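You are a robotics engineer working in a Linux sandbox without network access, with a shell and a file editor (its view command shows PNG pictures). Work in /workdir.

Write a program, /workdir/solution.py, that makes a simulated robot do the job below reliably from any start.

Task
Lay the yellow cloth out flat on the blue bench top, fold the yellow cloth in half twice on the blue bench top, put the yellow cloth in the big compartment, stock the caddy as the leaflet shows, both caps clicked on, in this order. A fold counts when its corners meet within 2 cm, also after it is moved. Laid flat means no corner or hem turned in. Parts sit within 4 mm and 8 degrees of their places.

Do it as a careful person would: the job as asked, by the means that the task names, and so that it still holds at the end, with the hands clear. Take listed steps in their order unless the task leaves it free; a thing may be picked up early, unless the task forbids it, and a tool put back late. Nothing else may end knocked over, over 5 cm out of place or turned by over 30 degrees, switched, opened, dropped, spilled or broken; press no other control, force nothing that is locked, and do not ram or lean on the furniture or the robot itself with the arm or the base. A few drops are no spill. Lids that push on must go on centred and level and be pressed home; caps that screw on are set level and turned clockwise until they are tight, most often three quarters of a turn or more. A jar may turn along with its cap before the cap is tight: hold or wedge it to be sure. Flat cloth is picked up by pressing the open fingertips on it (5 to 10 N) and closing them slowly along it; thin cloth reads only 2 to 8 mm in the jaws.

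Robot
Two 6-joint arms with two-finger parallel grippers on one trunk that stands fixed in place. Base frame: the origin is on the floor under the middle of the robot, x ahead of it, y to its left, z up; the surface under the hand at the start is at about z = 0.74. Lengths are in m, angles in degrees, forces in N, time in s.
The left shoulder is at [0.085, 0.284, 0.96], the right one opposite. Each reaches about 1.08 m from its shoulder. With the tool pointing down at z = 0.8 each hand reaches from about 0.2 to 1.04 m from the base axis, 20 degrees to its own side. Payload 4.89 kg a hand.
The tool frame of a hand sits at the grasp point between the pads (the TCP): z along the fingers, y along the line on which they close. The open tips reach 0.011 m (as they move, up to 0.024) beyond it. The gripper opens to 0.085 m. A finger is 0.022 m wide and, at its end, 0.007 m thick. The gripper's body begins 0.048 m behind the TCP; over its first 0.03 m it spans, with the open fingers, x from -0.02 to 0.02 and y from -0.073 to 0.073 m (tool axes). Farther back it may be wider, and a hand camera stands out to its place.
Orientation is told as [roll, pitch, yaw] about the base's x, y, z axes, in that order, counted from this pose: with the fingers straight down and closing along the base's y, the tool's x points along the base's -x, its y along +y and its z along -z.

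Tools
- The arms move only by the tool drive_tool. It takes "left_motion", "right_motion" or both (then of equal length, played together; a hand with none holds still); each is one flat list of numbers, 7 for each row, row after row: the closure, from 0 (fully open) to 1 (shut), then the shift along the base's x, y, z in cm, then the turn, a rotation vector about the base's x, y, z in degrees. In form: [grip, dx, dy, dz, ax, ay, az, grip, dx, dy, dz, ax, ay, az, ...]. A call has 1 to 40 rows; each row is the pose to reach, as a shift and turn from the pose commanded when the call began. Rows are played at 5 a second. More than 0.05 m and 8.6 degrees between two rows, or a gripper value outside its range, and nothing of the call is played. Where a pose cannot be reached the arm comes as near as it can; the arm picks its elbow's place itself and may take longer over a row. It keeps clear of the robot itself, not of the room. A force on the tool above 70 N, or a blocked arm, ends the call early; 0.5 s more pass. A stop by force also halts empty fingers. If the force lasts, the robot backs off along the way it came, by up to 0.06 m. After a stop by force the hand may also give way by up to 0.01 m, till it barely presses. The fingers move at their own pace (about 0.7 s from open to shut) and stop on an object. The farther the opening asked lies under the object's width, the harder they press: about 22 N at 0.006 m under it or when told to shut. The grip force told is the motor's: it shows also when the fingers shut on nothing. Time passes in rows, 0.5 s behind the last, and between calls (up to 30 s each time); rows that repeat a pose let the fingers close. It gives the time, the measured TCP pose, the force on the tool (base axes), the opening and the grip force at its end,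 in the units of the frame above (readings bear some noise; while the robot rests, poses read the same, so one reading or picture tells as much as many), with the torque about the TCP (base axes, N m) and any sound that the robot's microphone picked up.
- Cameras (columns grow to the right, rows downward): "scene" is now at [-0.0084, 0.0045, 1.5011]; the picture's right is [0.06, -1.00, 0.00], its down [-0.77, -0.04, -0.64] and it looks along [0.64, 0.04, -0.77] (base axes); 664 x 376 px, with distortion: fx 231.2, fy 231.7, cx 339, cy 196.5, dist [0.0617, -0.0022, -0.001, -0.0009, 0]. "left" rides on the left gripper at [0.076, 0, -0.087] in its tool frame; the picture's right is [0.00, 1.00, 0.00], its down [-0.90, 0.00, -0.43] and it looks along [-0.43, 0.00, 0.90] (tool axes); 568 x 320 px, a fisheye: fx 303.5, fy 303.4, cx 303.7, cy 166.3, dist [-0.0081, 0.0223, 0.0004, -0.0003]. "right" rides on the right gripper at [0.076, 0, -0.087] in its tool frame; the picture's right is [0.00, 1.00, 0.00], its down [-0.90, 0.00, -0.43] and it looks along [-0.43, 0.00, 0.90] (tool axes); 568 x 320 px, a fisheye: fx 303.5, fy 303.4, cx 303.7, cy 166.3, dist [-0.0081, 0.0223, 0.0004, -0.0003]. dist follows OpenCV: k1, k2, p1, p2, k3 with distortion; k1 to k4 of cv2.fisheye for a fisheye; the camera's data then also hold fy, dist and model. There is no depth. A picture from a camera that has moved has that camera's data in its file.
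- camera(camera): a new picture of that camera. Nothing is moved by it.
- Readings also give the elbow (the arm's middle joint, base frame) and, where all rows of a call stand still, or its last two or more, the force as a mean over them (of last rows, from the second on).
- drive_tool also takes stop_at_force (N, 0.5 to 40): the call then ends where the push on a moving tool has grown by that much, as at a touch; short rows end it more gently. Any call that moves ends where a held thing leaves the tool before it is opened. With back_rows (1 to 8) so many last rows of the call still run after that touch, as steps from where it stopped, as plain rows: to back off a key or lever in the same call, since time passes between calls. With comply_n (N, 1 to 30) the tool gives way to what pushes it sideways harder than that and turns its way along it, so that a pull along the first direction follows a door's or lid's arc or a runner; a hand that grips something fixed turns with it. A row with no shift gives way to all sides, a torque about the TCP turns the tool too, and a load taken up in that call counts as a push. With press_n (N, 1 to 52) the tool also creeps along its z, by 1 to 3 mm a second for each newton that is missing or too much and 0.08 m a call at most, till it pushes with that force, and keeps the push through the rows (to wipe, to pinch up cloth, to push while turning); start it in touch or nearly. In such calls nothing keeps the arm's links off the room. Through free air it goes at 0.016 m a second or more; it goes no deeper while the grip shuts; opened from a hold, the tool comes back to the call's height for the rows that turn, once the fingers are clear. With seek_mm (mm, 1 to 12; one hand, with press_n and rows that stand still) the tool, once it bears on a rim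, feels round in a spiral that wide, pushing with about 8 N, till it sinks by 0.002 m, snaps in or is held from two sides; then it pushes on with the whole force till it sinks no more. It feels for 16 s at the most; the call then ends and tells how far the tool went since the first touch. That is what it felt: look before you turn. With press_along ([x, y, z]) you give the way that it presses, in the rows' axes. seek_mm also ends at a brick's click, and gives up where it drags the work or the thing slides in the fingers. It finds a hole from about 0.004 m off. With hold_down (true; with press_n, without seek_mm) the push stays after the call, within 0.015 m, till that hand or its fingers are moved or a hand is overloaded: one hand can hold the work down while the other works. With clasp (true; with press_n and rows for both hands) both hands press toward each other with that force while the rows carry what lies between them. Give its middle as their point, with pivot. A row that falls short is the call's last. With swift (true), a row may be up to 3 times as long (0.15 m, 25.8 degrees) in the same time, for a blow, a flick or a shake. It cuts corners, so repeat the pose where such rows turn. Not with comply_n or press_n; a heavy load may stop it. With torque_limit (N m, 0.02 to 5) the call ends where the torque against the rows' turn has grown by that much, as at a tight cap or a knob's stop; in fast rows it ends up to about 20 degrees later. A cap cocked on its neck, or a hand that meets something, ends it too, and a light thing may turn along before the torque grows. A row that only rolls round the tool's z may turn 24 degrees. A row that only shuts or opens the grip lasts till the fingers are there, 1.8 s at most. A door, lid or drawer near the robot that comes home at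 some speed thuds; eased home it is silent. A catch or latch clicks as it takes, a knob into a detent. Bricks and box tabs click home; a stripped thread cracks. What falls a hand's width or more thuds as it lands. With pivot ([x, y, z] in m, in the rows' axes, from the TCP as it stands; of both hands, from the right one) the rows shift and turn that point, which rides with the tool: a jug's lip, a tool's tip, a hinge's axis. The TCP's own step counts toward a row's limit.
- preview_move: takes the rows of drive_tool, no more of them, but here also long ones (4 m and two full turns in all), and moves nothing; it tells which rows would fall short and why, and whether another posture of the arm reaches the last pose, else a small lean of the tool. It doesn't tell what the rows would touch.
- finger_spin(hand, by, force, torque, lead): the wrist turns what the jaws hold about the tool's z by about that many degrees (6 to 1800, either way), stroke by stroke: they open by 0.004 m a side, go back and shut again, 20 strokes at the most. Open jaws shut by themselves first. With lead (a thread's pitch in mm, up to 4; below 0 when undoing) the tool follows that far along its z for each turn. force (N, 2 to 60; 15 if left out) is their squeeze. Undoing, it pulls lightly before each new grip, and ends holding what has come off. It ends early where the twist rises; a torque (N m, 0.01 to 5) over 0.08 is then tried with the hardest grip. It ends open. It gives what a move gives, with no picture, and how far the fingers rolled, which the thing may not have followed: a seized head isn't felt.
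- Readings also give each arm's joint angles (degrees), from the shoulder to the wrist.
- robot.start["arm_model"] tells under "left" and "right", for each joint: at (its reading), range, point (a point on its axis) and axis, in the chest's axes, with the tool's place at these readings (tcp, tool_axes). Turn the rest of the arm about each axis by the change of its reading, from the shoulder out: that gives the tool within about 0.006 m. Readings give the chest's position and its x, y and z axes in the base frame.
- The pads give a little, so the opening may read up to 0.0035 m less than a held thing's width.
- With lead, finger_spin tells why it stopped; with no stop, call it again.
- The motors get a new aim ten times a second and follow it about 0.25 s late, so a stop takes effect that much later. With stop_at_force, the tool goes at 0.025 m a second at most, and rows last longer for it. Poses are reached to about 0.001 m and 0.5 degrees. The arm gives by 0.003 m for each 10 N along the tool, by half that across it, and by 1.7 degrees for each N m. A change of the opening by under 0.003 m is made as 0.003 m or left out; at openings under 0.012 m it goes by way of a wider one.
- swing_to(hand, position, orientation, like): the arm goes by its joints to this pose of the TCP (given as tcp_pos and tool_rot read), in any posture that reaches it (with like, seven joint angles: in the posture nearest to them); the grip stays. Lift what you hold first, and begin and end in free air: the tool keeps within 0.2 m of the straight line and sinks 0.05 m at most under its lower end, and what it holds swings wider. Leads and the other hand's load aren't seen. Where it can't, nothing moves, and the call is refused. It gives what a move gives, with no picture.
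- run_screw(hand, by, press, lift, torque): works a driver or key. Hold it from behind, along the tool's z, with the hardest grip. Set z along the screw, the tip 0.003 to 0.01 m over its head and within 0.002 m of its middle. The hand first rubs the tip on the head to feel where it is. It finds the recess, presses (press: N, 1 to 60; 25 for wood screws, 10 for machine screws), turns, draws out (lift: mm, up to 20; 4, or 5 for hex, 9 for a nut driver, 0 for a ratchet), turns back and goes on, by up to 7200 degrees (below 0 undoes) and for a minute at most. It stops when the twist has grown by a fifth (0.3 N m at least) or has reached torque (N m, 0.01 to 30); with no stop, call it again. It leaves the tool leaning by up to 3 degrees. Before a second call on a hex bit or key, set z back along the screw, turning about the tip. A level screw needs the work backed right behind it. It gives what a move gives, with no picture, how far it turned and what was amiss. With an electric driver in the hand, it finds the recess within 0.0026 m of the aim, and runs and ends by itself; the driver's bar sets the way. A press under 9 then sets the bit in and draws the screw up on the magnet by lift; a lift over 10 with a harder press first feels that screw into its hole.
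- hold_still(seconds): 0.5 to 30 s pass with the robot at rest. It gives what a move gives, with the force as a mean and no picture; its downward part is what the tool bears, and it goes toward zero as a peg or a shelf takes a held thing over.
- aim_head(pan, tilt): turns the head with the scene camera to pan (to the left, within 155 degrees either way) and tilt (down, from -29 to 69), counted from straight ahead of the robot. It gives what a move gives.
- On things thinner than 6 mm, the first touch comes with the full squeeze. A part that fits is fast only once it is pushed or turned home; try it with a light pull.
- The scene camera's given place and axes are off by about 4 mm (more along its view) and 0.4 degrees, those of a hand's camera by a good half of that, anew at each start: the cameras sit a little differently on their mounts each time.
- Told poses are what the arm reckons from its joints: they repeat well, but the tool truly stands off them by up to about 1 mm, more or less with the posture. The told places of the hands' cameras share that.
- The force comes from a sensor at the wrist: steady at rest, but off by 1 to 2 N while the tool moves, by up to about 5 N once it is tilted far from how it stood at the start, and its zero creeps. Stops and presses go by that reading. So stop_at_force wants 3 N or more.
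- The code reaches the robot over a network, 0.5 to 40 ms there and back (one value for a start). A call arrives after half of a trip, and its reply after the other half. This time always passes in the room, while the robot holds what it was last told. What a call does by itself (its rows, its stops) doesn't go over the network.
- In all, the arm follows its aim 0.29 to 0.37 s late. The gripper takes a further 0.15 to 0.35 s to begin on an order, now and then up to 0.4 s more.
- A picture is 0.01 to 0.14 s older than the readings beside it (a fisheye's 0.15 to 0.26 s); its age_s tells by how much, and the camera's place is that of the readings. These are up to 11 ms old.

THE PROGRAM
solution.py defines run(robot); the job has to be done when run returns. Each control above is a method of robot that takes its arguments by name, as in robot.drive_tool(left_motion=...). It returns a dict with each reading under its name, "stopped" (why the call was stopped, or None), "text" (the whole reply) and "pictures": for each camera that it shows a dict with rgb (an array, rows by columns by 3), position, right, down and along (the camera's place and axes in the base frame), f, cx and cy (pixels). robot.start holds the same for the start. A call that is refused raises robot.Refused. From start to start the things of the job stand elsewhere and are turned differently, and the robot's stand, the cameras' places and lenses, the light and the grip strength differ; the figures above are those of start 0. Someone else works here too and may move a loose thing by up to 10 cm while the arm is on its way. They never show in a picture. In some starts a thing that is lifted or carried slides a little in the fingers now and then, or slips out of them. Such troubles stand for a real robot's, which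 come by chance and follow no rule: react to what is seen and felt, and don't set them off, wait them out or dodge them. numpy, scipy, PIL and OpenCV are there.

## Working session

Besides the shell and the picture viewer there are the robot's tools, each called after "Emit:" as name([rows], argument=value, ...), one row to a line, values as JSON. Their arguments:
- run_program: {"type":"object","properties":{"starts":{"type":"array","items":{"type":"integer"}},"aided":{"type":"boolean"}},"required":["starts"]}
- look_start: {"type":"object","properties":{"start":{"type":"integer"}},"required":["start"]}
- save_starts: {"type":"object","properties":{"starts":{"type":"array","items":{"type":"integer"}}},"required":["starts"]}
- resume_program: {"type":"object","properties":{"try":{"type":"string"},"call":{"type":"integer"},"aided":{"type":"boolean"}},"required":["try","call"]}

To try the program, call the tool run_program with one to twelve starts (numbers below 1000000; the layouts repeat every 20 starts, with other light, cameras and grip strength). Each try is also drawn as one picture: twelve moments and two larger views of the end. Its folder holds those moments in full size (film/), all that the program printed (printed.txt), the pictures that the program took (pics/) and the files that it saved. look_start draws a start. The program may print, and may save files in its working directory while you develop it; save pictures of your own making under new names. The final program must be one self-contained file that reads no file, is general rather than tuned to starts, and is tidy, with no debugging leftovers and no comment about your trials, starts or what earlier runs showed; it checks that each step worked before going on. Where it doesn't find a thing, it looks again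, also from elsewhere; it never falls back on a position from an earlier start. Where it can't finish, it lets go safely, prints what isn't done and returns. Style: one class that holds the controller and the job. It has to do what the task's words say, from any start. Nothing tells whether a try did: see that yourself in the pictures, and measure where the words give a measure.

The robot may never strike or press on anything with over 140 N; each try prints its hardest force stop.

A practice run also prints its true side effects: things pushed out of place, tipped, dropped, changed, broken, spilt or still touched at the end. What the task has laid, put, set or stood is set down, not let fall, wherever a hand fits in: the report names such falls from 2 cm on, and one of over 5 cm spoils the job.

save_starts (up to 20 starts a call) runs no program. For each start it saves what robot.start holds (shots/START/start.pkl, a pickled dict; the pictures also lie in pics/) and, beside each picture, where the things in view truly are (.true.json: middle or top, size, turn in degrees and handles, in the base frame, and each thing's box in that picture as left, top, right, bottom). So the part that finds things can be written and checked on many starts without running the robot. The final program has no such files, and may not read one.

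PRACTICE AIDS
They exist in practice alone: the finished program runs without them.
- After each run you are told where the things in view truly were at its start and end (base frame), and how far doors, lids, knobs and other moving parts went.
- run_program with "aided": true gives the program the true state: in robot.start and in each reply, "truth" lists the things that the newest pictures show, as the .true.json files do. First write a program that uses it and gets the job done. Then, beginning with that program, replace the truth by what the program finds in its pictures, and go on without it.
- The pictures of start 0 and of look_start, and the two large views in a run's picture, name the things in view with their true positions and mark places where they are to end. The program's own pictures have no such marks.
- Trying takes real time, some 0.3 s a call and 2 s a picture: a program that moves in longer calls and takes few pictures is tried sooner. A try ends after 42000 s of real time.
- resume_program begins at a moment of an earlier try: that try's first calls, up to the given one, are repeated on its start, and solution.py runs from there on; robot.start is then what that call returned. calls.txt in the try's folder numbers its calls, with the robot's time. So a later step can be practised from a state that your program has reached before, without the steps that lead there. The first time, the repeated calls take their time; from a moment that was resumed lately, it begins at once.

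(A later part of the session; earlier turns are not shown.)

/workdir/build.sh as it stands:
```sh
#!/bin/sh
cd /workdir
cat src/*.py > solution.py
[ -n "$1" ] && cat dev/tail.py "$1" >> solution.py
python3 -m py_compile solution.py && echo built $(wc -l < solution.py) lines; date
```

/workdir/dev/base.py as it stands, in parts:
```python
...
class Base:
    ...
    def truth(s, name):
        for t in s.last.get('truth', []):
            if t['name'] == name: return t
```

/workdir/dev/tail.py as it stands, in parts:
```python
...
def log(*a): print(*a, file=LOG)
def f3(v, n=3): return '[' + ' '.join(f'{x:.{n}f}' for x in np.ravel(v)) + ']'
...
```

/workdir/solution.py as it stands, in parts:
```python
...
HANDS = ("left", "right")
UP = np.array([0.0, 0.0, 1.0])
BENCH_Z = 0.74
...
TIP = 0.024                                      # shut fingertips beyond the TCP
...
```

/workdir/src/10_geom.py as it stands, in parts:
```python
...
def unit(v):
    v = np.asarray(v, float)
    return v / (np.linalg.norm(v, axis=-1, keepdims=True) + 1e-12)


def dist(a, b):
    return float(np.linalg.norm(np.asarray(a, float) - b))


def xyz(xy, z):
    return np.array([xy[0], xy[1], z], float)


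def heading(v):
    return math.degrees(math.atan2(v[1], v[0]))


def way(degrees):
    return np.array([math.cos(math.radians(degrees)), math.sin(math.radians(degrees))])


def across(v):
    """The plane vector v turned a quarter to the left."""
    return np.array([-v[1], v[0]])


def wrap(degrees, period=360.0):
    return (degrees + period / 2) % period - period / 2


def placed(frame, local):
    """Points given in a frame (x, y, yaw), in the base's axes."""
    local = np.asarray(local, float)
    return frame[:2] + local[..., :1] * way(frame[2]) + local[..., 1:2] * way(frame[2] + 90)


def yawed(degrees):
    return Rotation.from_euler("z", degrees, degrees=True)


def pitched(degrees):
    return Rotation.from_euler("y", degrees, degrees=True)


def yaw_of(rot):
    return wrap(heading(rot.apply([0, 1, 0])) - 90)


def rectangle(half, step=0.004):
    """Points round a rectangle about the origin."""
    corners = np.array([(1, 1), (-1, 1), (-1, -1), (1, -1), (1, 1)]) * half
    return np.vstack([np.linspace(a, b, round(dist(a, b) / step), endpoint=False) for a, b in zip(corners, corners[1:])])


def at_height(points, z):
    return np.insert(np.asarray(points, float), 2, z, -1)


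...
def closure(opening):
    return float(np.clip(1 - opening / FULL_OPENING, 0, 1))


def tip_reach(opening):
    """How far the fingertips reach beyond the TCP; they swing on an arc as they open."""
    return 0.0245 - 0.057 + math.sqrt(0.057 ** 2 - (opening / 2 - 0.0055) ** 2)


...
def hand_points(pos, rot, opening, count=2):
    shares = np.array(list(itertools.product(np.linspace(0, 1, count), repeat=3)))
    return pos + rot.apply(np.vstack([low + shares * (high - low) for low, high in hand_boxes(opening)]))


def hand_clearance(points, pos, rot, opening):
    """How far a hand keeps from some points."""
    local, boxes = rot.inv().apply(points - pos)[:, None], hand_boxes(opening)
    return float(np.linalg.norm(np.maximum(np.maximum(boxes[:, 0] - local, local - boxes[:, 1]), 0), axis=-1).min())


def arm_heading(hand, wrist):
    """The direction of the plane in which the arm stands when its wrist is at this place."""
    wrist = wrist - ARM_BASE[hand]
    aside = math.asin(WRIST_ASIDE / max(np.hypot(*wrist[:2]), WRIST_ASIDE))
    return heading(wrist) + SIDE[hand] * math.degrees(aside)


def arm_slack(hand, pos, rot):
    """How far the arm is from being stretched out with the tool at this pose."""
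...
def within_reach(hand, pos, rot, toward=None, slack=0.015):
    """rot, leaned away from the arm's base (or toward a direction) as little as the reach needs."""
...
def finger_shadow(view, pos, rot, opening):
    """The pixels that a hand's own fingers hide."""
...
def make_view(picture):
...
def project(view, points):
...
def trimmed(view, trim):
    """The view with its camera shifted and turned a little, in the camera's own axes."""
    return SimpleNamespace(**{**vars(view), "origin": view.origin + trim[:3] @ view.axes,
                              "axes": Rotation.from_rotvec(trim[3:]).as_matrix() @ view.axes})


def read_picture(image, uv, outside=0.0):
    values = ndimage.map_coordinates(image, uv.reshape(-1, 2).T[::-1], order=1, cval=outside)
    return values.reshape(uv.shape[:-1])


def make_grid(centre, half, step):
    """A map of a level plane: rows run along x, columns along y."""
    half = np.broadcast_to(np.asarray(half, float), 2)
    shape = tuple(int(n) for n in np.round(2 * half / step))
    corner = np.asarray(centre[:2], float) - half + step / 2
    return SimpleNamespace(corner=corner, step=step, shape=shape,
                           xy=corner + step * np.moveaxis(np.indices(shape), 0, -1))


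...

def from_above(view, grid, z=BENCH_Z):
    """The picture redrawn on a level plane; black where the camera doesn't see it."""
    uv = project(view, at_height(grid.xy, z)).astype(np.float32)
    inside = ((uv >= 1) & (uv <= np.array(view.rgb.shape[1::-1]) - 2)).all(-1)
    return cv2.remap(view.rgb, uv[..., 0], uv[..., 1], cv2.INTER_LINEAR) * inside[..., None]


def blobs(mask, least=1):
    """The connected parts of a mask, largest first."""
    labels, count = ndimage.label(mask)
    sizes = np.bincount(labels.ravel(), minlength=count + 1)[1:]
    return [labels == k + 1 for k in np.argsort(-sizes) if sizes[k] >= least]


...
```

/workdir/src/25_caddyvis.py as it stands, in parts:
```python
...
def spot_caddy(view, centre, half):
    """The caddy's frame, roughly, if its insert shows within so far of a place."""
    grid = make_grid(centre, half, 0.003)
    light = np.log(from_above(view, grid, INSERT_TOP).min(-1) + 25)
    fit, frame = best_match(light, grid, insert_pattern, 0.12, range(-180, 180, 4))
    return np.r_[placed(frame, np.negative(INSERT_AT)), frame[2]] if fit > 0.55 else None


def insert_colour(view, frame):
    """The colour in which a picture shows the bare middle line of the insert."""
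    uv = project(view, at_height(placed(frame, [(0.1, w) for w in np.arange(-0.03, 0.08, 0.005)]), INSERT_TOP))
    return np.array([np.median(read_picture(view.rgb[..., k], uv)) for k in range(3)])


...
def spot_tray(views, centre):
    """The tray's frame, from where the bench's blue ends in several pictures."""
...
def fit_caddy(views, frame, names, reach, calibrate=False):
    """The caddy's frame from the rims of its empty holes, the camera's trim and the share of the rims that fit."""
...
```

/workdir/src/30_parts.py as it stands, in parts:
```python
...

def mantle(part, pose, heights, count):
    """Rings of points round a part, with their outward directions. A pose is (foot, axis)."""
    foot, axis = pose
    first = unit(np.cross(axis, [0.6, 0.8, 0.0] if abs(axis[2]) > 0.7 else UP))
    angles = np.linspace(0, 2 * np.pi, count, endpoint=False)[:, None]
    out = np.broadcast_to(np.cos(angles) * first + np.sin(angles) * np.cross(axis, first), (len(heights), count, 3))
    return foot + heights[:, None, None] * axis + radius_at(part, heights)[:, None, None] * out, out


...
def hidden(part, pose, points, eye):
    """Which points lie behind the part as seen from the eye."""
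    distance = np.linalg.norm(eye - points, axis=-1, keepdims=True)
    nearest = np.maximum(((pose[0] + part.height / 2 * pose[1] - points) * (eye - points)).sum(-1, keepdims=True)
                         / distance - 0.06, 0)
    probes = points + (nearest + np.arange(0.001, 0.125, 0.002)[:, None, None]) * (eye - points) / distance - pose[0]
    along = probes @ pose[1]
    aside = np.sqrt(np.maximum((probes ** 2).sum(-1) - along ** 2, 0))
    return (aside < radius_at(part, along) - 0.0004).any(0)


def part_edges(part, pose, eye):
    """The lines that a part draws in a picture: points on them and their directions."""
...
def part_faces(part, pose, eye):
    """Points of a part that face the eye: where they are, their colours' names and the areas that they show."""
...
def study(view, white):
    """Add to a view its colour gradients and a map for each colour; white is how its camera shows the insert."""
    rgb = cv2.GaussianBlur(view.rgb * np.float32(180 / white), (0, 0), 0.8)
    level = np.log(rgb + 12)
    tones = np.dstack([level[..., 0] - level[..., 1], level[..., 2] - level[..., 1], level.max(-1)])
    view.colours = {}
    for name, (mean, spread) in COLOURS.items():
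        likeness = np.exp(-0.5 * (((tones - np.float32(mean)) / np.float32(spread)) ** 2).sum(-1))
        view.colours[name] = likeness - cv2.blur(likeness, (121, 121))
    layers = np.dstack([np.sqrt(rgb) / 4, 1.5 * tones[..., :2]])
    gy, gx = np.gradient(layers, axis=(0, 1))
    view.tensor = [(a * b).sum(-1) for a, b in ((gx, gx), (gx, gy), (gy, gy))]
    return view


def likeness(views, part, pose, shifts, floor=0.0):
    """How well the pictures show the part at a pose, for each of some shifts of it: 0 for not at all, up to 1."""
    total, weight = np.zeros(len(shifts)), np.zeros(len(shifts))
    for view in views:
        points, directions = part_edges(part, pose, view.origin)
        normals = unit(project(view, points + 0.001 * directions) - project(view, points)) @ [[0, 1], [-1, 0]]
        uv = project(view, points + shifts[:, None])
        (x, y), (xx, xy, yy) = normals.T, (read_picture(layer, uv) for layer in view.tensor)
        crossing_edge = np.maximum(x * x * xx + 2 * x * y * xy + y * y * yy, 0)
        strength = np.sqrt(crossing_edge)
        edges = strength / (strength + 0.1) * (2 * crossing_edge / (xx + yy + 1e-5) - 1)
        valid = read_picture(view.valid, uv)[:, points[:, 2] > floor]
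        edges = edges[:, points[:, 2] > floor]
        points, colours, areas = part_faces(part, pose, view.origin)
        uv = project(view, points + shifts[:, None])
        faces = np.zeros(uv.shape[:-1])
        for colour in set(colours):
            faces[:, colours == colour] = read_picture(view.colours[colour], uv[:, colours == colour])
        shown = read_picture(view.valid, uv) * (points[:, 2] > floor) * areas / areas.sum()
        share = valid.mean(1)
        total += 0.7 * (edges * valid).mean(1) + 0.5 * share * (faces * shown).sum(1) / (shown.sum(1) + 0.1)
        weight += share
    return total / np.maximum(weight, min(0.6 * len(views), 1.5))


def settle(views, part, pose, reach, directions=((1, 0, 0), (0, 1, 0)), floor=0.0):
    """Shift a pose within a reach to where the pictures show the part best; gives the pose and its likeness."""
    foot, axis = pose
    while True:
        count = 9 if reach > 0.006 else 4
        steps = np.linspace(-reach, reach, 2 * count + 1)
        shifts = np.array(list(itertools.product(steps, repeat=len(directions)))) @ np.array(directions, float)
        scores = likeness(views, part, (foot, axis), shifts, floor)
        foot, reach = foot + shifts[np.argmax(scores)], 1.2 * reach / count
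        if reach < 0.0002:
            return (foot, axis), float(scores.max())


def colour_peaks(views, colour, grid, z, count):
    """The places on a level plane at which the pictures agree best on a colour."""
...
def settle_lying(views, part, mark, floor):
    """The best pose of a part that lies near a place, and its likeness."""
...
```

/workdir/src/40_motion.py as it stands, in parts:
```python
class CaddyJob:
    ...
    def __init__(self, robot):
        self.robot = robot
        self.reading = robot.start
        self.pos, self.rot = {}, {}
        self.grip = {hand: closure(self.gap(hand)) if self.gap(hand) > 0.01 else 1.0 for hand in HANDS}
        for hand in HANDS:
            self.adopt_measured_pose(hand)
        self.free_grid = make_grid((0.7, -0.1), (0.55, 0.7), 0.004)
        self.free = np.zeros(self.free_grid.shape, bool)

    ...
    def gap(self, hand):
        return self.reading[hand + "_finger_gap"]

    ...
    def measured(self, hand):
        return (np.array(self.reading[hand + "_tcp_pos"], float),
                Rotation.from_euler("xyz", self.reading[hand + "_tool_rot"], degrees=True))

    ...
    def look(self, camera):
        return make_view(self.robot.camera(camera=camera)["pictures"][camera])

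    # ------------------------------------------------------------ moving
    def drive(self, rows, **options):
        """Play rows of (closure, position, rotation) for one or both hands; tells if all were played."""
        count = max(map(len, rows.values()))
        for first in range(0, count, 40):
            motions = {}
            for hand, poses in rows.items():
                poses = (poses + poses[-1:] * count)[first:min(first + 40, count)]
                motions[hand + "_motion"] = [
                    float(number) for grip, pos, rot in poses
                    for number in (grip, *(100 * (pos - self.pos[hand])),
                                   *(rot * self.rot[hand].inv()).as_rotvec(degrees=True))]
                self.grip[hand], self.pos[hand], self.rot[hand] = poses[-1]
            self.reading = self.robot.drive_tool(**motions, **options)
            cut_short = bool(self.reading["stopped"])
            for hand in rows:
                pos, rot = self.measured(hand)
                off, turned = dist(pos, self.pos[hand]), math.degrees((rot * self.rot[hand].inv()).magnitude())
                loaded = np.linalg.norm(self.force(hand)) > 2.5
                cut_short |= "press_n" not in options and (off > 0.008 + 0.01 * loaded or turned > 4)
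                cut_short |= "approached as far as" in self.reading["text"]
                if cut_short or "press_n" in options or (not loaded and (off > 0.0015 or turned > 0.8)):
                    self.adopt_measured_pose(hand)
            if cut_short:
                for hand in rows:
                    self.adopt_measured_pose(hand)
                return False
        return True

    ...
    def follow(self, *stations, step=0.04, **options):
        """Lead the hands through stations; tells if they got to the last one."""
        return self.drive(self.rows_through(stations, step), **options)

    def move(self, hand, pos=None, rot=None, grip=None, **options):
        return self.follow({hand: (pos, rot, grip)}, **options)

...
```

```bash
cd /workdir; python3 - <<'E'
s=open('src/10_geom.py').read()
a=s.index('def read_picture'); b=s.index('def make_grid')
s=s[:a]+'''def read_picture(image, uv, outside=0.0):
    """The values of a picture, or of a map of its size, at a row or a table of pixels."""
    values = cv2.remap(image, np.float32(uv).reshape(-1, uv.shape[-2], 2), None, cv2.INTER_LINEAR, borderValue=outside)
    return values.reshape(uv.shape[:-1] + image.shape[2:])


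'''+s[b:]
a=s.index('def from_above'); b=s.index('def blobs')
s=s[:a]+'''def from_above(view, grid, z=BENCH_Z):
    """The picture redrawn on a level plane; black where the camera doesn't see it."""
    return read_picture(view.rgb, project(view, at_height(grid.xy, z)))


'''+s[b:]
open('src/10_geom.py','w').write(s)
s=open('src/30_parts.py').read()
s=s.replace("view.tensor = [(a * b).sum(-1) for a, b in ((gx, gx), (gx, gy), (gy, gy))]","view.edges = np.dstack([(a * b).sum(-1) for a, b in ((gx, gx), (gx, gy), (gy, gy))] + [view.valid])")
a=s.index('def likeness'); b=s.index('def settle(')
s=s[:a]+'''def likeness(views, part, pose, shifts, floor=0.0):
    """How well the pictures show what a part has above a floor, for some shifts of its pose: from 0 to about 1."""
    total, weight = np.zeros(len(shifts)), np.zeros(len(shifts))
    for view in views:
        points, directions = part_edges(part, pose, view.origin)
        points, directions = points[points[:, 2] > floor], directions[points[:, 2] > floor]
        y, x = unit(project(view, points + 0.001 * directions) - project(view, points)).T
        xx, xy, yy, valid = np.moveaxis(read_picture(view.edges, project(view, points + shifts[:, None])), -1, 0)
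        contrast = np.sqrt(np.maximum(x * x * xx - 2 * x * y * xy + y * y * yy, 0))
        edges = contrast / (contrast + 0.1) * (2 * contrast ** 2 / (xx + yy + 1e-5) - 1)
        points, colours, areas = part_faces(part, pose, view.origin)
        uv = project(view, points + shifts[:, None])
        faces = np.zeros(uv.shape[:-1])
        for colour in set(colours):
            faces[:, colours == colour] = read_picture(view.colours[colour], uv[:, colours == colour])
        shown = read_picture(view.valid, uv) * (points[:, 2] > floor) * areas / areas.sum()
        share = valid.mean(1)
        total += 0.7 * (edges * valid).mean(1) + 0.5 * share * (faces * shown).sum(1) / (shown.sum(1) + 0.1)
        weight += share
    return total / np.maximum(weight, min(0.6 * len(views), 1.5))


'''+s[b:]
s=s.replace("count = 9 if reach > 0.006 else 4","count = max(3, math.ceil(reach / 0.0016))")
open('src/30_parts.py','w').write(s)
s=open('src/25_caddyvis.py').read()
s=s.replace("return np.array([np.median(read_picture(view.rgb[..., k], uv)) for k in range(3)])","return np.median(read_picture(view.rgb, uv), 0)")
open('src/25_caddyvis.py','w').write(s)

s=open('src/40_motion.py').read()
s=s.replace('''        self.free_grid =''','''        self.clicks = 0
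        self.trim = {hand: np.zeros(6) for hand in HANDS}
        self.white = None
        self.caddy = self.tray = None
        self.parts, self.stocked = {}, set()
        self.free_grid =''')
s=s.replace('''        return make_view(self.robot.camera(camera=camera)["pictures"][camera])
''','''        view = make_view(self.robot.camera(camera=camera)["pictures"][camera])
        if camera in HANDS:
            view = trimmed(view, self.trim[camera])
            view.valid = np.float32(~finger_shadow(view, *self.measured(camera), self.gap(camera)))
        return view
''')
s=s.replace('''            cut_short = bool(self.reading["stopped"])
''','''            self.clicks += any(sound in str(self.reading.get("heard")) for sound in ("snap", "click"))
            cut_short = bool(self.reading["stopped"])
''')
a=s.index('    def yaw_of')
s=s[:a]+'''    def press(self, hands, force, rows, **options):
        """Push straight down with a force for so many rows."""
        return self.drive({hand: [(self.grip[hand], self.pos[hand], self.rot[hand])] * rows for hand in hands},
                          press_n=force, press_along=[0, 0, -1], **options)

    def travel(self, goals, height):
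        """Take the hands up to a safe height, across and down to {hand: (position, rotation, closure)}."""
        stations = [{} for _ in range(4)]
        for hand, (pos, rot, *grip) in goals.items():
            ends = [(xyz(p, max(p[2], height)), r) for p, r in ((self.pos[hand], self.rot[hand]), (pos, rot))]
            yaws = [wrap(yaw_of(r) - arm_heading(hand, p)) + arm_heading(hand, p) for p, r in ends]
            leans = [(yawed(-yaw) * r).as_rotvec() for yaw, (_, r) in zip(yaws, ends)]
            for station, share in zip(stations, np.linspace(0, 1, 4)):
                place, yaw, lean = ((1 - share) * a + share * b for a, b in ((ends[0][0], ends[1][0]), yaws, leans))
                turn = within_reach(hand, place, yawed(yaw) * Rotation.from_rotvec(lean))
                station[hand] = (place, turn, *grip) if share else (place, turn)
        return self.follow(*stations, goals, goals)
'''
open('src/40_motion.py','w').write(s)
E
cat > src/60_stock.py <<'E'

    # ------------------------------------------------------------ looking at the caddy and the parts

    def empty_holes(self):
        return [name for name in HOLES if name not in self.stocked]

    def view_from(self, hand, spot, height, yaw=0.0):
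        """A picture with the hand upright, so high over the bench that a spot shows above the fingertips."""
        pos = xyz(spot + way(yaw) * (0.076 - 0.17 * (height + 0.087)), BENCH_Z + height)
        self.travel({hand: (pos, within_reach(hand, pos, yawed(yaw)), 0.0)}, 0.94)
        return self.look(hand)

    def find_caddy(self):
        """Look for the caddy with the head, then with the left hand, and measure it from close by."""
        spots = [(x, y) for x in (0.55, 0.75) for y in (0.15, 0.4, -0.1)]
        rough = self.caddy if self.caddy is not None else spot_caddy(self.look("scene"), (0.65, 0.1), (0.35, 0.6))
        for spot in ([] if rough is None else [placed(rough, INSERT_AT)]) + spots:
            view = self.view_from("left", np.array(spot), 0.3)
            rough = spot_caddy(view, spot, 0.25)
            if rough is None:
                continue
            view = self.view_from("left", placed(rough, INSERT_AT), 0.22)
            frame, _, share = fit_caddy([view], rough, self.empty_holes(), 0.008)
            if share > 0.4:
                self.caddy = frame
                return True
        return False

    def calibrate(self, hand, stands):
        """Learn how a hand's camera sits, from pictures of the insert's holes at several (height, yaw)."""
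        views = [self.view_from(hand, placed(self.caddy, INSERT_AT), *stand) for stand in stands]
        frame, trim, share = fit_caddy(views, self.caddy, self.empty_holes(), 0.008, calibrate=True)
        if share > 0.6:
            self.trim[hand] = self.trim[hand] + trim
            if hand == "left":
                self.caddy = frame
                self.white = np.median([insert_colour(trimmed(view, trim), frame) for view in views], 0)
        return share > 0.6

    def far_side(self):
        """The direction across the caddy that leads away from the robot."""
        side = way(self.caddy[2] + 90)
        return side * np.sign(side @ self.caddy[:2])

    def floor_at(self, spot):
        """The height of what a part would stand on."""
        for frame, middle, half, z in ((self.caddy, INSERT_AT, INSERT_HALF, INSERT_TOP),
                                       (self.caddy, (0, 0), CADDY_HALF, CADDY_FLOOR + 0.008),
                                       (self.tray, (0, 0), TRAY_HALF, TRAY_FLOOR)):
            if frame is not None and (np.abs(seen_from(frame, spot) - middle) < half).all():
                return z
        return BENCH_Z

    def locate(self, name, views, grid):
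        """The likeliest pose of a part that doesn't clash with the others, and its likeness."""
        part = PARTS[name]

        def fits(height, count, fit):
            spots = colour_peaks(views, part.colour, grid, TRAY_FLOOR + height, count)
            found = [fit(spot, self.floor_at(spot)) for spot in spots]
            return [(pose, score) for pose, score in found if not any(
                dist(middle_of(part, pose)[:2], middle_of(PARTS[other], known)[:2]) < 0.4 * (part.width + PARTS[other].width)
                for other, known in self.parts.items())]

        found = fits(part.mark, 12, lambda spot, z: settle(views, part, (xyz(spot, z), UP), 0.004 + part.width / 3))
        best = max([score for _, score in found], default=0)
        if best < (0.65 if name in CAP_SEATS else 0.42):
            lying = fits(part.width / 2, 4, lambda spot, z: settle_lying(views, part, spot, z))
            found += [(pose, score) for pose, score in lying if score > 0.42]
        return max(found, key=lambda fit: fit[1], default=(None, 0))

    def find_parts(self, names):
        """Look along the front of the caddy for these parts, then round it; tells if all were found."""
        far, middle = self.far_side(), self.caddy[:2]
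        front = middle - 0.19 * far
        rounds = [[(front + across(far) * aside - far * back, 0.22, 0) for aside, back in
                   ((-0.18, 0.02), (-0.06, 0.05), (0.06, 0.0), (0.18, 0.04))],
                  [(front + across(far) * aside, 0.27, yaw) for aside, yaw in ((0.3, 70), (0.1, 70), (-0.1, -70), (-0.3, -70))],
                  [(middle + across(far) * aside, 0.3, 0) for aside in (-0.35, -0.15, 0.0, 0.15, 0.35)]]
        for name in names:
            self.parts.pop(name, None)
        views = []
        for stands in rounds:
            views += [study(self.view_from("left", *stand), self.white) for stand in stands]
            if len(views) == len(stands) or self.tray is None:
                self.tray = spot_tray(views, front)
            grid = make_grid(np.mean([spot for spot, _, _ in stands], 0), (0.2, 0.52), 0.003)
            for name in sorted(set(names) - set(self.parts), key=lambda name: (PARTS[name].colour == "white", name)):
                pose, score = self.locate(name, views, grid)
                if score > 0.33:
                    self.parts[name] = pose
            if set(names) <= set(self.parts):
                return True
        return False

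    def measure(self, name, pose, reach, view=None, **options):
        """A part's pose in the left camera's picture, within a reach of where it should be; None if it isn't there."""
        view = view or study(self.look("left"), self.white)
        pose, score = settle([view], PARTS[name], pose, reach, **options)
        return pose if score > 0.24 else None

    def obstacles(self, *ignored):
        """Points on the parts, the tray, the caddy and the leaflet that stands behind it."""
        points = [mantle(PARTS[name], pose, np.linspace(0, PARTS[name].height, 12), 16)[0].reshape(-1, 3)
                  for name, pose in self.parts.items() if name not in ignored]
        points += [at_height(placed(self.caddy, rectangle(CADDY_HALF)), z) for z in (CADDY_RIM, CADDY_RIM - 0.015)]
        points += [at_height(placed(self.caddy, make_grid(INSERT_AT, INSERT_HALF, 0.012).xy.reshape(-1, 2)), INSERT_TOP)]
        if self.tray is not None:
            points += [at_height(placed(self.tray, rectangle(np.subtract(TRAY_HALF, wall))), TRAY_RIM) for wall in (0, 0.003)]
        far = self.far_side()
        points += [[xyz(self.caddy[:2] + far * (0.12 + 0.37 * up) + across(far) * aside, BENCH_Z + up)
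                    for up in np.arange(0.09, 0.28, 0.02) for aside in np.arange(-0.3, 0.31, 0.02)]]
        return np.vstack(points)

    # ------------------------------------------------------------ stocking the caddy

    def best_pose(self, choices, opening, floor, obstacles):
        """Of (cost, position, rotation) for the left hand, the pose that has the most room for the least cost."""
        obstacles = obstacles[np.linalg.norm(obstacles[:, :2] - choices[0][1][:2], axis=1) < 0.3]
        best = (-np.inf, None, None)
        for cost, pos, rot in sorted(choices, key=lambda choice: choice[0]):
            if best[0] > 0.012 - cost:
                break
            room = min(hand_clearance(obstacles, pos, rot, opening), 0.012)
            worth = min(room, 0.004) + min(room, 0.012) / 1.5 - cost
            worth -= 10 * max(floor + 0.0015 - hand_points(pos, rot, opening)[:, 2].min(), 0)
            worth -= max(0.02 - arm_slack("left", xyz(pos, 0.95), rot), 0)
            best = max(best, (worth, pos, rot), key=lambda choice: choice[0])
        return best[1:]

    def choose_grasp(self, name):
        """The left hand's pose for taking a part: upright from any side, or leaning over the top of a lying one."""
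        part, (foot, axis) = PARTS[name], self.parts[name]
        if axis[2] > 0.7:
            turns = [(2e-5 * abs(yaw), yawed(yaw) * pitched(part.lean)) for yaw in range(-100, 101, 10)]
        else:
            turns = [(1e-4 * (60 - lean), yawed(heading(axis)) * pitched(lean)) for lean in (60, 50, 40)]
        grip = foot + part.grip * axis
        choices = [(cost + 0.2 * abs(aside) + 0.3 * less,
                    grip + rot.apply([aside, 0, tip_reach(part.width) - part.depth + less]), rot)
                   for cost, rot in turns for aside in (0, -0.005, 0.005)
                   for less in np.arange(0, 0.0061 if axis[2] > 0.7 else 0.0141, 0.002)]
        return self.best_pose(choices, part.width + 0.011, self.floor_at(foot[:2]), self.obstacles(name))

    def holds(self, name):
        return abs(self.gap("left") - PARTS[name].width + PARTS[name].squeeze / 2) < PARTS[name].squeeze / 2 + 0.003 and (
            self.reading["left_grasp_force"] > 5)

    def pick_up(self, name):
        """Take a part with the left hand; gives its pose in the hand's axes, or None."""
        part, opening = PARTS[name], closure(PARTS[name].width + 0.011)
        for _ in range(3):
            planned = self.parts[name]
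            pos, rot = self.choose_grasp(name)
            top = max(planned[0][2] + part.height * planned[1][2], planned[0][2] + part.width / 2)
            above = (top + 0.015 - hand_points(pos, rot, part.width)[:, 2].min()) * UP
            self.travel({"left": (pos + above, rot, opening)}, 0.91)
            pose = self.measure(name, planned, 0.025)
            if pose is None:
                break
            self.parts[name] = pose
            if dist(pose[0], planned[0]) > 0.005:
                continue
            pos = pos + pose[0] - planned[0]
            down = self.follow({"left": (pos + 0.9 * above,)}, {"left": (pos,)}, step=0.005, stop_at_force=6)
            close_by = self.measure(name, pose, 0.012)
            if down and close_by and dist(close_by[0], pose[0]) < 0.003:
                self.follow(*[{"left": (None, None, closure(part.width - part.squeeze))}] * 2)
                pos, rot = self.measured("left")
                if self.holds(name) and self.move("left", pos + 0.02 * UP, step=0.007) and self.holds(name):
                    return rot.inv().apply([(pose[0] + close_by[0]) / 2 - pos, pose[1]])
                self.move("left", grip=opening)
            self.move("left", pos + above, step=0.02)
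        self.parts.pop(name)
        return None

    def seat_of(self, name):
        """Where a part's foot belongs, and the height at which it meets its hole or neck."""
        if name in CAP_SEATS:
            base, seat = CAP_SEATS[name]
            return self.parts[base][0] + seat * UP, CADDY_FLOOR + PARTS[base].height
        return xyz(placed(self.caddy, HOLES[name][:2]), CADDY_FLOOR), INSERT_TOP

    def carry_over(self, name, hold, foot):
        """Take the held part, upright, to where its foot is at a place; the hand comes from the roomiest side."""
        seat, tilt = self.seat_of(name)[0], pitched(-math.degrees(math.atan2(hold[1][0], hold[1][2])))
        choices = [(2e-5 * abs(yaw), xyz(foot, seat[2]) - (yawed(yaw) * tilt).apply(hold[0]), yawed(yaw) * tilt)
                   for yaw in range(-110, 111, 10)]
        _, rot = self.best_pose(choices, PARTS[name].width + 0.011, BENCH_Z,
                                self.obstacles(name, *CAP_SEATS.get(name, ())))
        below = -rot.apply(hold[0])[2]
        return self.travel({"left": (foot - rot.apply(hold[0]), rot)}, 0.878 + below) and self.holds(name)

    def take_aim(self, name, hold):
        """Measure the held part and its hole or neck in one picture; gives the hold anew, None if the seat is gone."""
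        view = study(self.look("left"), self.white)
        if name in CAP_SEATS:
            base = CAP_SEATS[name][0]
            pose = self.measure(base, self.parts[base], 0.005, view, floor=INSERT_TOP)
            if pose is None:
                return None
            self.parts[base] = pose
        else:
            frame, _, share = fit_caddy([view], self.caddy, self.empty_holes(), 0.003)
            if share < 0.3:
                return None
            self.caddy = frame
        pos, rot = self.measured("left")
        pose = self.measure(name, (pos + rot.apply(hold[0]), UP), 0.006, view, directions=(rot.apply([0, 1, 0]), UP))
        return hold if pose is None else np.array([rot.inv().apply(pose[0] - pos), hold[1]])

    def lower_in(self, name, hold):
        """Lower the held part into its hole or onto its neck, feeling round if it bears on the rim."""
        seat, rim = self.seat_of(name)
        home = seat - self.rot["left"].apply(hold[0])
        ring = [0.0013 * way(angle) for angle in range(0, 360, 60)] + [0.0026 * way(angle) for angle in range(15, 360, 30)]

        def height():
            return self.measured("left")[0][2] - home[2]

        for aside in [np.zeros(2)] + (ring if name in CAP_SEATS else []):
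            goal = home + xyz(aside, 0)
            self.follow({"left": (xyz(goal, self.pos["left"][2] + 0.003),)},
                        {"left": (goal + (rim - seat[2] + 0.005) * UP,)}, step=0.015)
            self.move("left", goal - 0.004 * UP, step=0.003, stop_at_force=5)
            if name not in CAP_SEATS and height() > 0.008 and self.holds(name):
                self.press(["left"], 10, 5, seek_mm=5)
            if not self.holds(name) or height() < (0.0045 if name in CAP_SEATS else 0.008):
                return self.holds(name)
        return False

    def release(self, name):
        part = PARTS[name]
        self.move("left", grip=closure(part.width + 0.011))
        self.move("left", self.pos["left"] + (part.height - part.grip + part.depth + 0.022) * UP, step=0.015)

    def put_back(self, name, hold):
        """Stand the held part where it was taken from."""
        spot = self.parts[name][0][:2]
        floor = xyz(spot, self.floor_at(spot))
        self.move("left", self.pos["left"] + 0.03 * UP)
        if self.carry_over(name, hold, floor + 0.02 * UP):
            self.move("left", self.pos["left"] - 0.026 * UP, step=0.003, stop_at_force=4)
        self.release(name)
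        self.parts[name] = floor, UP

    def in_place(self, name, view=None):
        """Tells if the left camera sees a part standing where it belongs."""
        seat = self.seat_of(name)[0]
        pose = self.measure(name, (seat, UP), 0.008, view, floor=INSERT_TOP)
        if pose is None or dist(pose[0], seat) > 0.0035:
            return False
        self.parts[name] = pose
        return True

    def click_on(self, name):
        """Press on a seated cap with the shut fingertips, harder and harder, till it clicks."""
        clicks = self.clicks
        top = self.parts[name][0] + (PARTS[name].height + TIP) * UP
        self.follow({"left": (top + 0.015 * UP, yawed(yaw_of(self.rot["left"])), 1.0)}, {"left": (None, None, 1.0)})
        self.move("left", top + 0.003 * UP, step=0.004)
        for force in (10, 22, 36, 52, 52):
            if self.clicks == clicks:
                self.press(["left"], force, 6)
        self.move("left", self.pos["left"] + 0.035 * UP, step=0.012)
        return self.clicks > clicks

    def stock(self, name):
        """Bring one part to its place in the caddy; tells if it is there, and clicked on if it is a cap."""
        for _ in range(5):
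            if name not in self.parts and not self.find_parts([name]):
                return False
            hold = self.pick_up(name)
            if hold is None:
                continue
            clicks, aimed = self.clicks, None
            seat, rim = self.seat_of(name)
            if self.carry_over(name, hold, xyz(seat, rim + (0.045 if name in CAP_SEATS else 0.09))):
                aimed = self.take_aim(name, hold)
            if aimed is not None and self.lower_in(name, aimed):
                self.release(name)
                if self.in_place(name):
                    self.stocked.add(name)
                    return name not in CAP_SEATS or self.clicks > clicks or self.click_on(name)
                self.parts.pop(name)
            elif self.holds(name):
                self.put_back(name, hold)
                self.find_caddy()
            else:
                self.release(name)
                self.parts.pop(name)
        return False
E
python3 - <<'E'
s=open('/workdir/src/10_geom.py').read()
s=s.replace('''def yawed(degrees):''','''def seen_from(frame, points):
    """Points of the base's plane in a frame's own axes."""
    return (np.asarray(points)[..., :2] - frame[:2]) @ np.array([way(frame[2]), way(frame[2] + 90)]).T


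def yawed(degrees):''')
open('/workdir/src/10_geom.py','w').write(s)
s=open('/workdir/src/30_parts.py').read()
s=s.replace('''def mantle(''','''def middle_of(part, pose):
    return pose[0] + part.height / 2 * pose[1]


def mantle(''').replace("((pose[0] + part.height / 2 * pose[1] - points)","((middle_of(part, pose) - points)")
open('/workdir/src/30_parts.py','w').write(s)
E
cat > dev/x13.py <<'E'
TN={'tube cap':'swab tube cap'}
def st(p,n):
    t=p.truth.get(TN.get(n,n))
    return f"{n}: {f3(np.array(t['centre'])*1000,0)} z{t['foot_top_z']} tilt {t['tilt']}" if t else n+' ?'
def spy(name, fmt=lambda r: ''):
    f=globals()[name]
    def g(*a,**k):
        t0=time.process_time(); r=f(*a,**k); log('   ..',name,fmt(r),'%.1fs'%(time.process_time()-t0)); return r
    globals()[name]=g
def spym(j,name,fmt=str):
    f=getattr(j,name)
    def g(*a,**k):
        r=f(*a,**k); log('  >',name,*[x for x in a if isinstance(x,str)],'->',fmt(r)); return r
    setattr(j,name,g)
def exp(j, p):
    p.show=False
    spy('fit_caddy',lambda r:f3(r[0],4)+f3(r[1]*1000,1)+'%.2f'%r[2]); spy('settle',lambda r:f3(r[0][0],4)+f3(r[0][1],2)+'%.2f'%r[1])
    for n in ('lower_in','in_place','click_on','put_back','find_parts','carry_over'): spym(j,n)
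    for n in ('pick_up','take_aim'): spym(j,n,lambda r:None if r is None else f3(r*1000,1))
    j.travel({'right':(np.array([0.45,-0.4,1.05]),yawed(0))},1.02)
    log('RES caddy',j.find_caddy(),j.calibrate('left',[(0.18,0),(0.15,-80),(0.15,80),(0.32,0)]))
    log('RES parts',j.find_parts(list(PARTS)))
    for n in PARTS:
        ok=j.stock(n); log('RES',ok,st(p,n))
    v=j.view_from('left',placed(j.caddy,INSERT_AT),0.25)
E
./build.sh dev/x13.py
```

```text
built 1267 lines
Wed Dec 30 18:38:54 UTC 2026
```

Emit:
run_program(starts=[21,22,27,37], aided=true)

```text
start 21: the program ran to its end; ended at 204 s after 127 calls; force stops 0; side effects: none; picture: runs/019_start21/film.png
truly, at the start (base frame, m): yellow cloth middle [0.573, -0.243, 0.757], its own corners [[0.462, -0.228, 0.746], [0.578, -0.243, 0.741], [0.663, -0.16, 0.741], [0.511, -0.279, 0.757]], 21% lying open; blue bench top top [0.68, 0.17, 0.74], turned -90.0 degrees; big compartment top [0.558, 0.165, 0.748], turned -93.0 degrees; cleaning caddy middle [0.555, 0.106, 0.756], turned -93.0 degrees; spray bottle middle [0.383, 0.207, 0.794], turned -90.0 degrees; dust puffer middle [0.383, 0.146, 0.8], turned -90.0 degrees; gel pot middle [0.384, -0.042, 0.766], turned -90.0 degrees; key brush middle [0.397, 0.297, 0.781], turned -106.0 degrees; swab tube middle [0.31, 0.146, 0.779], turned -87.0 degrees; spray cap middle [0.31, 0.221, 0.752], turned -40.0 degrees; swab tube cap middle [0.396, 0.033, 0.752], turned 115.0 degrees; caddy leaflet middle [0.837, 0.198, 0.873], turned -73.0 degrees; stock tray middle [0.384, 0.103, 0.746], turned -90.0 degrees
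truly, at the end (base frame, m): yellow cloth middle [0.573, -0.243, 0.757], its own corners [[0.462, -0.228, 0.746], [0.578, -0.243, 0.741], [0.663, -0.16, 0.741], [0.511, -0.279, 0.757]], 21% lying open; blue bench top top [0.68, 0.17, 0.74], turned -90.0 degrees; big compartment top [0.558, 0.165, 0.748], turned -93.0 degrees; cleaning caddy middle [0.555, 0.106, 0.756], turned -93.0 degrees; spray bottle middle [0.613, 0.03, 0.798], turned -150.0 degrees; dust puffer middle [0.61, -0.026, 0.804], turned -150.0 degrees; gel pot middle [0.489, 0.009, 0.77], turned -90.0 degrees; key brush middle [0.553, 0.034, 0.789], turned -66.0 degrees; swab tube middle [0.549, -0.023, 0.787], turned -87.0 degrees; spray cap middle [0.613, 0.03, 0.84], turned -18.0 degrees; swab tube cap middle [0.549, -0.023, 0.826], turned 155.0 degrees; stock tray middle [0.383, 0.103, 0.746], turned -90.0 degrees; caddy leaflet middle [0.837, 0.198, 0.873], turned -73.0 degrees

start 22: the program ran to its end; ended at 219 s after 134 calls; force stops 0; side effects: none; picture: runs/019_start22/film.png
truly, at the start (base frame, m): yellow cloth middle [0.731, -0.175, 0.762], its own corners [[0.637, -0.234, 0.741], [0.739, -0.191, 0.741], [0.779, -0.057, 0.742], [0.727, -0.229, 0.741]], 20% lying open; blue bench top top [0.83, 0.27, 0.74], turned -90.0 degrees; big compartment top [0.703, 0.259, 0.748], turned -90.0 degrees; cleaning caddy middle [0.703, 0.2, 0.756], turned -90.0 degrees; spray bottle middle [0.518, 0.303, 0.794], turned -90.0 degrees; dust puffer middle [0.518, 0.242, 0.8], turned -90.0 degrees; gel pot middle [0.518, 0.054, 0.766], turned -90.0 degrees; key brush middle [0.569, 0.424, 0.752], turned 151.0 degrees; swab tube middle [0.459, 0.2, 0.779], turned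 -178.0 degrees; spray cap middle [0.494, 0.394, 0.752], turned -82.0 degrees; swab tube cap middle [0.496, 0.16, 0.752], turned -179.0 degrees; stock tray middle [0.518, 0.2, 0.746], turned -90.0 degrees; caddy leaflet middle [0.926, 0.273, 0.873], turned -90.0 degrees
truly, at the end (base frame, m): yellow cloth middle [0.731, -0.175, 0.762], its own corners [[0.637, -0.234, 0.741], [0.739, -0.191, 0.741], [0.779, -0.057, 0.742], [0.727, -0.229, 0.741]], 20% lying open; blue bench top top [0.83, 0.27, 0.74], turned -90.0 degrees; big compartment top [0.703, 0.259, 0.748], turned -90.0 degrees; cleaning caddy middle [0.703, 0.2, 0.756], turned -90.0 degrees; spray bottle middle [0.764, 0.128, 0.798], turned -150.0 degrees; dust puffer middle [0.762, 0.072, 0.804], turned -130.0 degrees; gel pot middle [0.641, 0.1, 0.77], turned -90.0 degrees; key brush middle [0.702, 0.128, 0.789], turned 78.0 degrees; swab tube middle [0.703, 0.071, 0.787], turned -178.0 degrees; spray cap middle [0.764, 0.128, 0.84], turned 17.0 degrees; swab tube cap middle [0.703, 0.071, 0.826], turned -171.0 degrees; caddy leaflet middle [0.926, 0.273, 0.873], turned -90.0 degrees; stock tray middle [0.518, 0.2, 0.746], turned -90.0 degrees

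start 27: the program ran to its end; ended at 237 s after 143 calls; force stops 0; side effects: none; picture: runs/019_start27/film.png
truly, at the start (base frame, m): yellow cloth middle [0.619, -0.31, 0.76], its own corners [[0.517, -0.328, 0.741], [0.61, -0.303, 0.741], [0.72, -0.212, 0.741], [0.568, -0.352, 0.767]], 19% lying open; blue bench top top [0.78, 0.17, 0.74], turned -90.0 degrees; big compartment top [0.639, 0.164, 0.748], turned -86.0 degrees; cleaning caddy middle [0.644, 0.105, 0.756], turned -86.0 degrees; spray bottle middle [0.404, 0.121, 0.79], turned -128.0 degrees; dust puffer middle [0.468, 0.142, 0.8], turned -90.0 degrees; gel pot middle [0.468, -0.046, 0.766], turned -90.0 degrees; key brush middle [0.474, 0.072, 0.785], turned 29.0 degrees; swab tube middle [0.455, 0.195, 0.783], turned -55.0 degrees; spray cap middle [0.425, 0.293, 0.752], turned 72.0 degrees; swab tube cap middle [0.468, 0.007, 0.752], turned -90.0 degrees; caddy leaflet middle [0.906, 0.078, 0.873], turned -85.0 degrees; stock tray middle [0.468, 0.1, 0.746], turned -90.0 degrees
truly, at the end (base frame, m): yellow cloth middle [0.619, -0.31, 0.76], its own corners [[0.517, -0.328, 0.741], [0.61, -0.303, 0.741], [0.72, -0.212, 0.741], [0.568, -0.352, 0.767]], 19% lying open; blue bench top top [0.78, 0.17, 0.74], turned -90.0 degrees; big compartment top [0.639, 0.164, 0.748], turned -86.0 degrees; cleaning caddy middle [0.644, 0.105, 0.756], turned -86.0 degrees; spray bottle middle [0.709, 0.037, 0.798], turned -179.0 degrees; dust puffer middle [0.714, -0.018, 0.804], turned -146.0 degrees; gel pot middle [0.589, 0.001, 0.77], turned -90.0 degrees; key brush middle [0.648, 0.033, 0.789], turned -10.0 degrees; swab tube middle [0.655, -0.023, 0.787], turned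 -55.0 degrees; spray cap middle [0.709, 0.037, 0.84], turned 157.0 degrees; swab tube cap middle [0.655, -0.023, 0.826], turned 0.0 degrees; caddy leaflet middle [0.906, 0.078, 0.873], turned -85.0 degrees; stock tray middle [0.468, 0.1, 0.746], turned -90.0 degrees

start 37: the program ran to its end; ended at 331 s after 159 calls; force stops 0; side effects: care cap is still touched; picture: runs/019_start37/film.png
truly, at the start (base frame, m): yellow cloth middle [0.445, -0.169, 0.76], its own corners [[0.341, -0.201, 0.741], [0.446, -0.187, 0.741], [0.534, -0.067, 0.741], [0.445, -0.237, 0.741]], 24% lying open; blue bench top top [0.68, 0.27, 0.74], turned -90.0 degrees; big compartment top [0.568, 0.163, 0.748], turned 88.0 degrees; cleaning caddy middle [0.57, 0.222, 0.756], turned 88.0 degrees; spray bottle middle [0.304, 0.215, 0.79], turned -81.0 degrees; dust puffer middle [0.366, 0.289, 0.8], turned -107.0 degrees; gel pot middle [0.368, 0.054, 0.766], turned -90.0 degrees; key brush middle [0.336, 0.392, 0.781], turned -57.0 degrees; swab tube middle [0.368, 0.148, 0.783], turned -90.0 degrees; spray cap middle [0.368, 0.35, 0.756], turned -90.0 degrees; swab tube cap middle [0.427, 0.15, 0.748], turned 130.0 degrees; caddy leaflet middle [0.8, 0.25, 0.873], turned -89.0 degrees
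truly, at the end (base frame, m): yellow cloth middle [0.445, -0.169, 0.76], its own corners [[0.341, -0.201, 0.741], [0.446, -0.187, 0.741], [0.534, -0.067, 0.741], [0.445, -0.237, 0.741]], 24% lying open; blue bench top top [0.68, 0.27, 0.74], turned -90.0 degrees; big compartment top [0.568, 0.163, 0.748], turned 88.0 degrees; cleaning caddy middle [0.57, 0.222, 0.756], turned 88.0 degrees; spray bottle middle [0.304, 0.215, 0.79], turned -81.0 degrees; dust puffer middle [0.352, 0.286, 0.8], turned -115.0 degrees; gel pot middle [0.368, 0.054, 0.766], turned -90.0 degrees; key brush middle [0.336, 0.392, 0.781], turned -57.0 degrees; swab tube middle [0.368, 0.148, 0.783], turned -90.0 degrees; spray cap middle [0.368, 0.35, 0.776], turned -90.0 degrees; swab tube cap middle [0.427, 0.15, 0.748], turned 130.0 degrees; stock tray middle [0.368, 0.2, 0.746], turned -90.0 degrees; caddy leaflet middle [0.8, 0.25, 0.873], turned -89.0 degrees
Traceback (most recent call last):
  File "solution.py", line 1233, in run
    try: exp(job, p)
         ~~~^^^^^^^^
  File "solution.py", line 1266, in exp
    ok=j.stock(n); log('RES',ok,st(p,n))
  File "solution.py", line 1170, in stock
    seat, rim = self.seat_of(name)
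                ~~~~~~~~~~~~^^^^^^
  File "solution.py", line 1074, in seat_of
    return self.parts[base][0] + seat * UP, CADDY_FLOOR + PARTS[base].height
           ~~~~~~~~~~^^^^^^
KeyError: 'spray bottle'
```

```bash
cd /workdir; for r in runs/019_*; do echo $r; grep -E "RES|  > |wall|Error" $r/log.txt | cut -c1-120 | grep -v -E "(carry_over|in_place|lower_in|click_on).*True"; done
```

```text
runs/019_start21
RES caddy True True
  > find_parts -> True
RES parts True
  > pick_up dust puffer -> [23.4 -0.2 -52.8 -469.5 1.5 882.9]
  > take_aim dust puffer -> [23.2 -0.9 -52.5 -469.5 1.5 882.9]
RES True dust puffer: [610 -26 804] z[0.748, 0.86] tilt 0
  > pick_up spray bottle -> [0.1 0.3 -68.1 3.5 0.0 1000.0]
  > take_aim spray bottle -> [0.1 -1.1 -68.8 3.5 0.0 1000.0]
RES True spray bottle: [613 30 798] z[0.748, 0.848] tilt 0
  > pick_up spray cap -> [5.6 -0.1 -37.1 -1.7 3.5 1000.0]
  > take_aim spray cap -> [5.6 -0.4 -36.8 -1.7 3.5 1000.0]
RES True spray cap: [613 30 840] z[0.828, 0.852] tilt 0
  > pick_up swab tube -> [-0.3 0.4 -66.3 -1.7 0.0 1000.0]
  > take_aim swab tube -> [-0.3 0.3 -67.7 -1.7 0.0 1000.0]
RES True swab tube: [548 -22 787] z[0.748, 0.827] tilt 0
  > pick_up key brush -> [-0.2 -0.3 -55.5 0.0 -1.7 1000.0]
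  > take_aim key brush -> [-0.2 0.5 -55.5 0.0 -1.7 1000.0]
RES True key brush: [553 34 789] z[0.748, 0.831] tilt 0
  > pick_up tube cap -> [0.5 -0.4 -28.0 -1.7 3.5 1000.0]
  > take_aim tube cap -> [0.5 0.6 -28.3 -1.7 3.5 1000.0]
RES True tube cap: [549 -23 826] z[0.818, 0.834] tilt 0
  > pick_up gel pot -> [-0.6 -0.6 -50.2 1.7 -0.0 1000.0]
  > take_aim gel pot -> [-0.6 -0.2 -50.1 1.7 -0.0 1000.0]
RES True gel pot: [489 9 770] z[0.748, 0.792] tilt 0
wall 758
runs/019_start22
RES caddy True True
  > find_parts -> True
RES parts True
  > pick_up dust puffer -> [23.7 -0.1 -56.6 -474.1 1.5 880.5]
  > take_aim dust puffer -> [25.6 0.4 -60.2 -474.1 1.5 880.5]
RES True dust puffer: [762 72 804] z[0.748, 0.86] tilt 0
  > pick_up spray bottle -> [-0.4 -0.3 -67.1 0.0 1.7 1000.0]
  > take_aim spray bottle -> [-0.4 0.2 -69.1 0.0 1.7 1000.0]
RES True spray bottle: [763 128 798] z[0.748, 0.848] tilt 0
  > pick_up spray cap -> [4.8 -0.1 -30.9 -3.5 -1.7 1000.0]
  > take_aim spray cap -> [4.8 1.6 -30.2 -3.5 -1.7 1000.0]
RES True spray cap: [764 128 840] z[0.828, 0.852] tilt 0
  > pick_up swab tube -> [0.3 0.3 -66.9 -5.2 -7.0 1000.0]
  > take_aim swab tube -> [0.3 1.0 -67.7 -5.2 -7.0 1000.0]
RES True swab tube: [702 72 787] z[0.748, 0.827] tilt 0
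  > pick_up key brush -> [-15.0 -0.0 -50.9 475.1 -0.2 879.9]
  > take_aim key brush -> [-15.2 1.5 -51.5 475.1 -0.2 879.9]
RES True key brush: [702 128 789] z[0.748, 0.831] tilt 0
  > pick_up tube cap -> [-4.3 0.2 -28.2 -0.0 -3.5 1000.0]
  > take_aim tube cap -> [-4.3 0.9 -28.7 -0.0 -3.5 1000.0]
RES True tube cap: [703 71 826] z[0.818, 0.834] tilt 0
  > pick_up gel pot -> [-0.7 -0.4 -50.3 1.7 1.7 1000.0]
  > take_aim gel pot -> [-0.7 0.8 -51.2 1.7 1.7 1000.0]
RES True gel pot: [641 100 770] z[0.748, 0.792] tilt 0
wall 836
runs/019_start27
RES caddy True True
  > find_parts -> True
RES parts True
  > pick_up dust puffer -> [23.4 0.0 -52.7 -469.5 -3.1 882.9]
  > take_aim dust puffer -> [23.6 -1.0 -53.2 -469.5 -3.1 882.9]
RES True dust puffer: [714 -18 804] z[0.748, 0.86] tilt 0
  > pick_up spray bottle -> [-1.1 0.8 -69.0 3.5 -1.7 1000.0]
  > take_aim spray bottle -> [-1.0 1.0 -66.7 3.5 -1.7 1000.0]
RES True spray bottle: [709 36 798] z[0.748, 0.848] tilt 0
  > pick_up spray cap -> [4.0 -0.2 -30.8 -1.7 -1.7 1000.0]
  > take_aim spray cap -> [4.0 0.7 -31.8 -1.7 -1.7 1000.0]
RES True spray cap: [709 37 840] z[0.828, 0.852] tilt 0
  > pick_up swab tube -> [0.0 -0.1 -66.1 3.5 7.0 1000.0]
  > take_aim swab tube -> [0.0 0.1 -66.9 3.5 7.0 1000.0]
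RES True swab tube: [655 -23 787] z[0.748, 0.827] tilt 0
  > pick_up key brush -> [0.8 0.6 -55.3 0.0 -7.0 1000.0]
  > take_aim key brush -> [0.8 0.7 -55.5 0.0 -7.0 1000.0]
RES True key brush: [648 33 789] z[0.748, 0.831] tilt 0
  > pick_up tube cap -> [0.2 0.3 -27.8 3.5 1.7 1000.0]
  > take_aim tube cap -> [0.1 0.6 -29.2 3.5 1.7 1000.0]
RES True tube cap: [655 -23 826] z[0.818, 0.834] tilt 0
  > pick_up gel pot -> [-0.0 -0.3 -50.4 -7.0 1.7 1000.0]
  > take_aim gel pot -> [-0.0 -0.0 -51.8 -7.0 1.7 1000.0]
RES True gel pot: [589 1 770] z[0.748, 0.792] tilt 0
wall 852
runs/019_start37
RES caddy True True
  > find_parts -> False
RES parts False
  > pick_up dust puffer -> [23.1 -0.5 -52.5 -467.9 4.6 883.8]
  > take_aim dust puffer -> None
  > put_back dust puffer -> None
  > pick_up dust puffer -> [23.0 -0.2 -53.5 -461.7 1.5 887.0]
  > take_aim dust puffer -> None
  > put_back dust puffer -> None
  > pick_up dust puffer -> [24.2 -0.5 -53.1 -467.9 6.2 883.7]
  > take_aim dust puffer -> None
  > put_back dust puffer -> None
  > pick_up dust puffer -> [23.8 -1.0 -52.6 -472.6 6.2 881.3]
  > take_aim dust puffer -> None
  > put_back dust puffer -> None
  > pick_up dust puffer -> [23.4 0.0 -53.4 -466.4 -6.2 884.6]
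  > take_aim dust puffer -> None
  > put_back dust puffer -> None
RES False dust puffer: [352 286 800] z[0.744, 0.856] tilt 0
  > find_parts -> False
RES False spray bottle: [304 215 790] z[0.74, 0.84] tilt 0
  > pick_up spray cap -> [-0.2 -0.2 -37.6 -1.7 1.7 1000.0]
    ok=j.stock(n); log('RES',ok,st(p,n))
KeyError: 'spray bottle'
wall 1092
```

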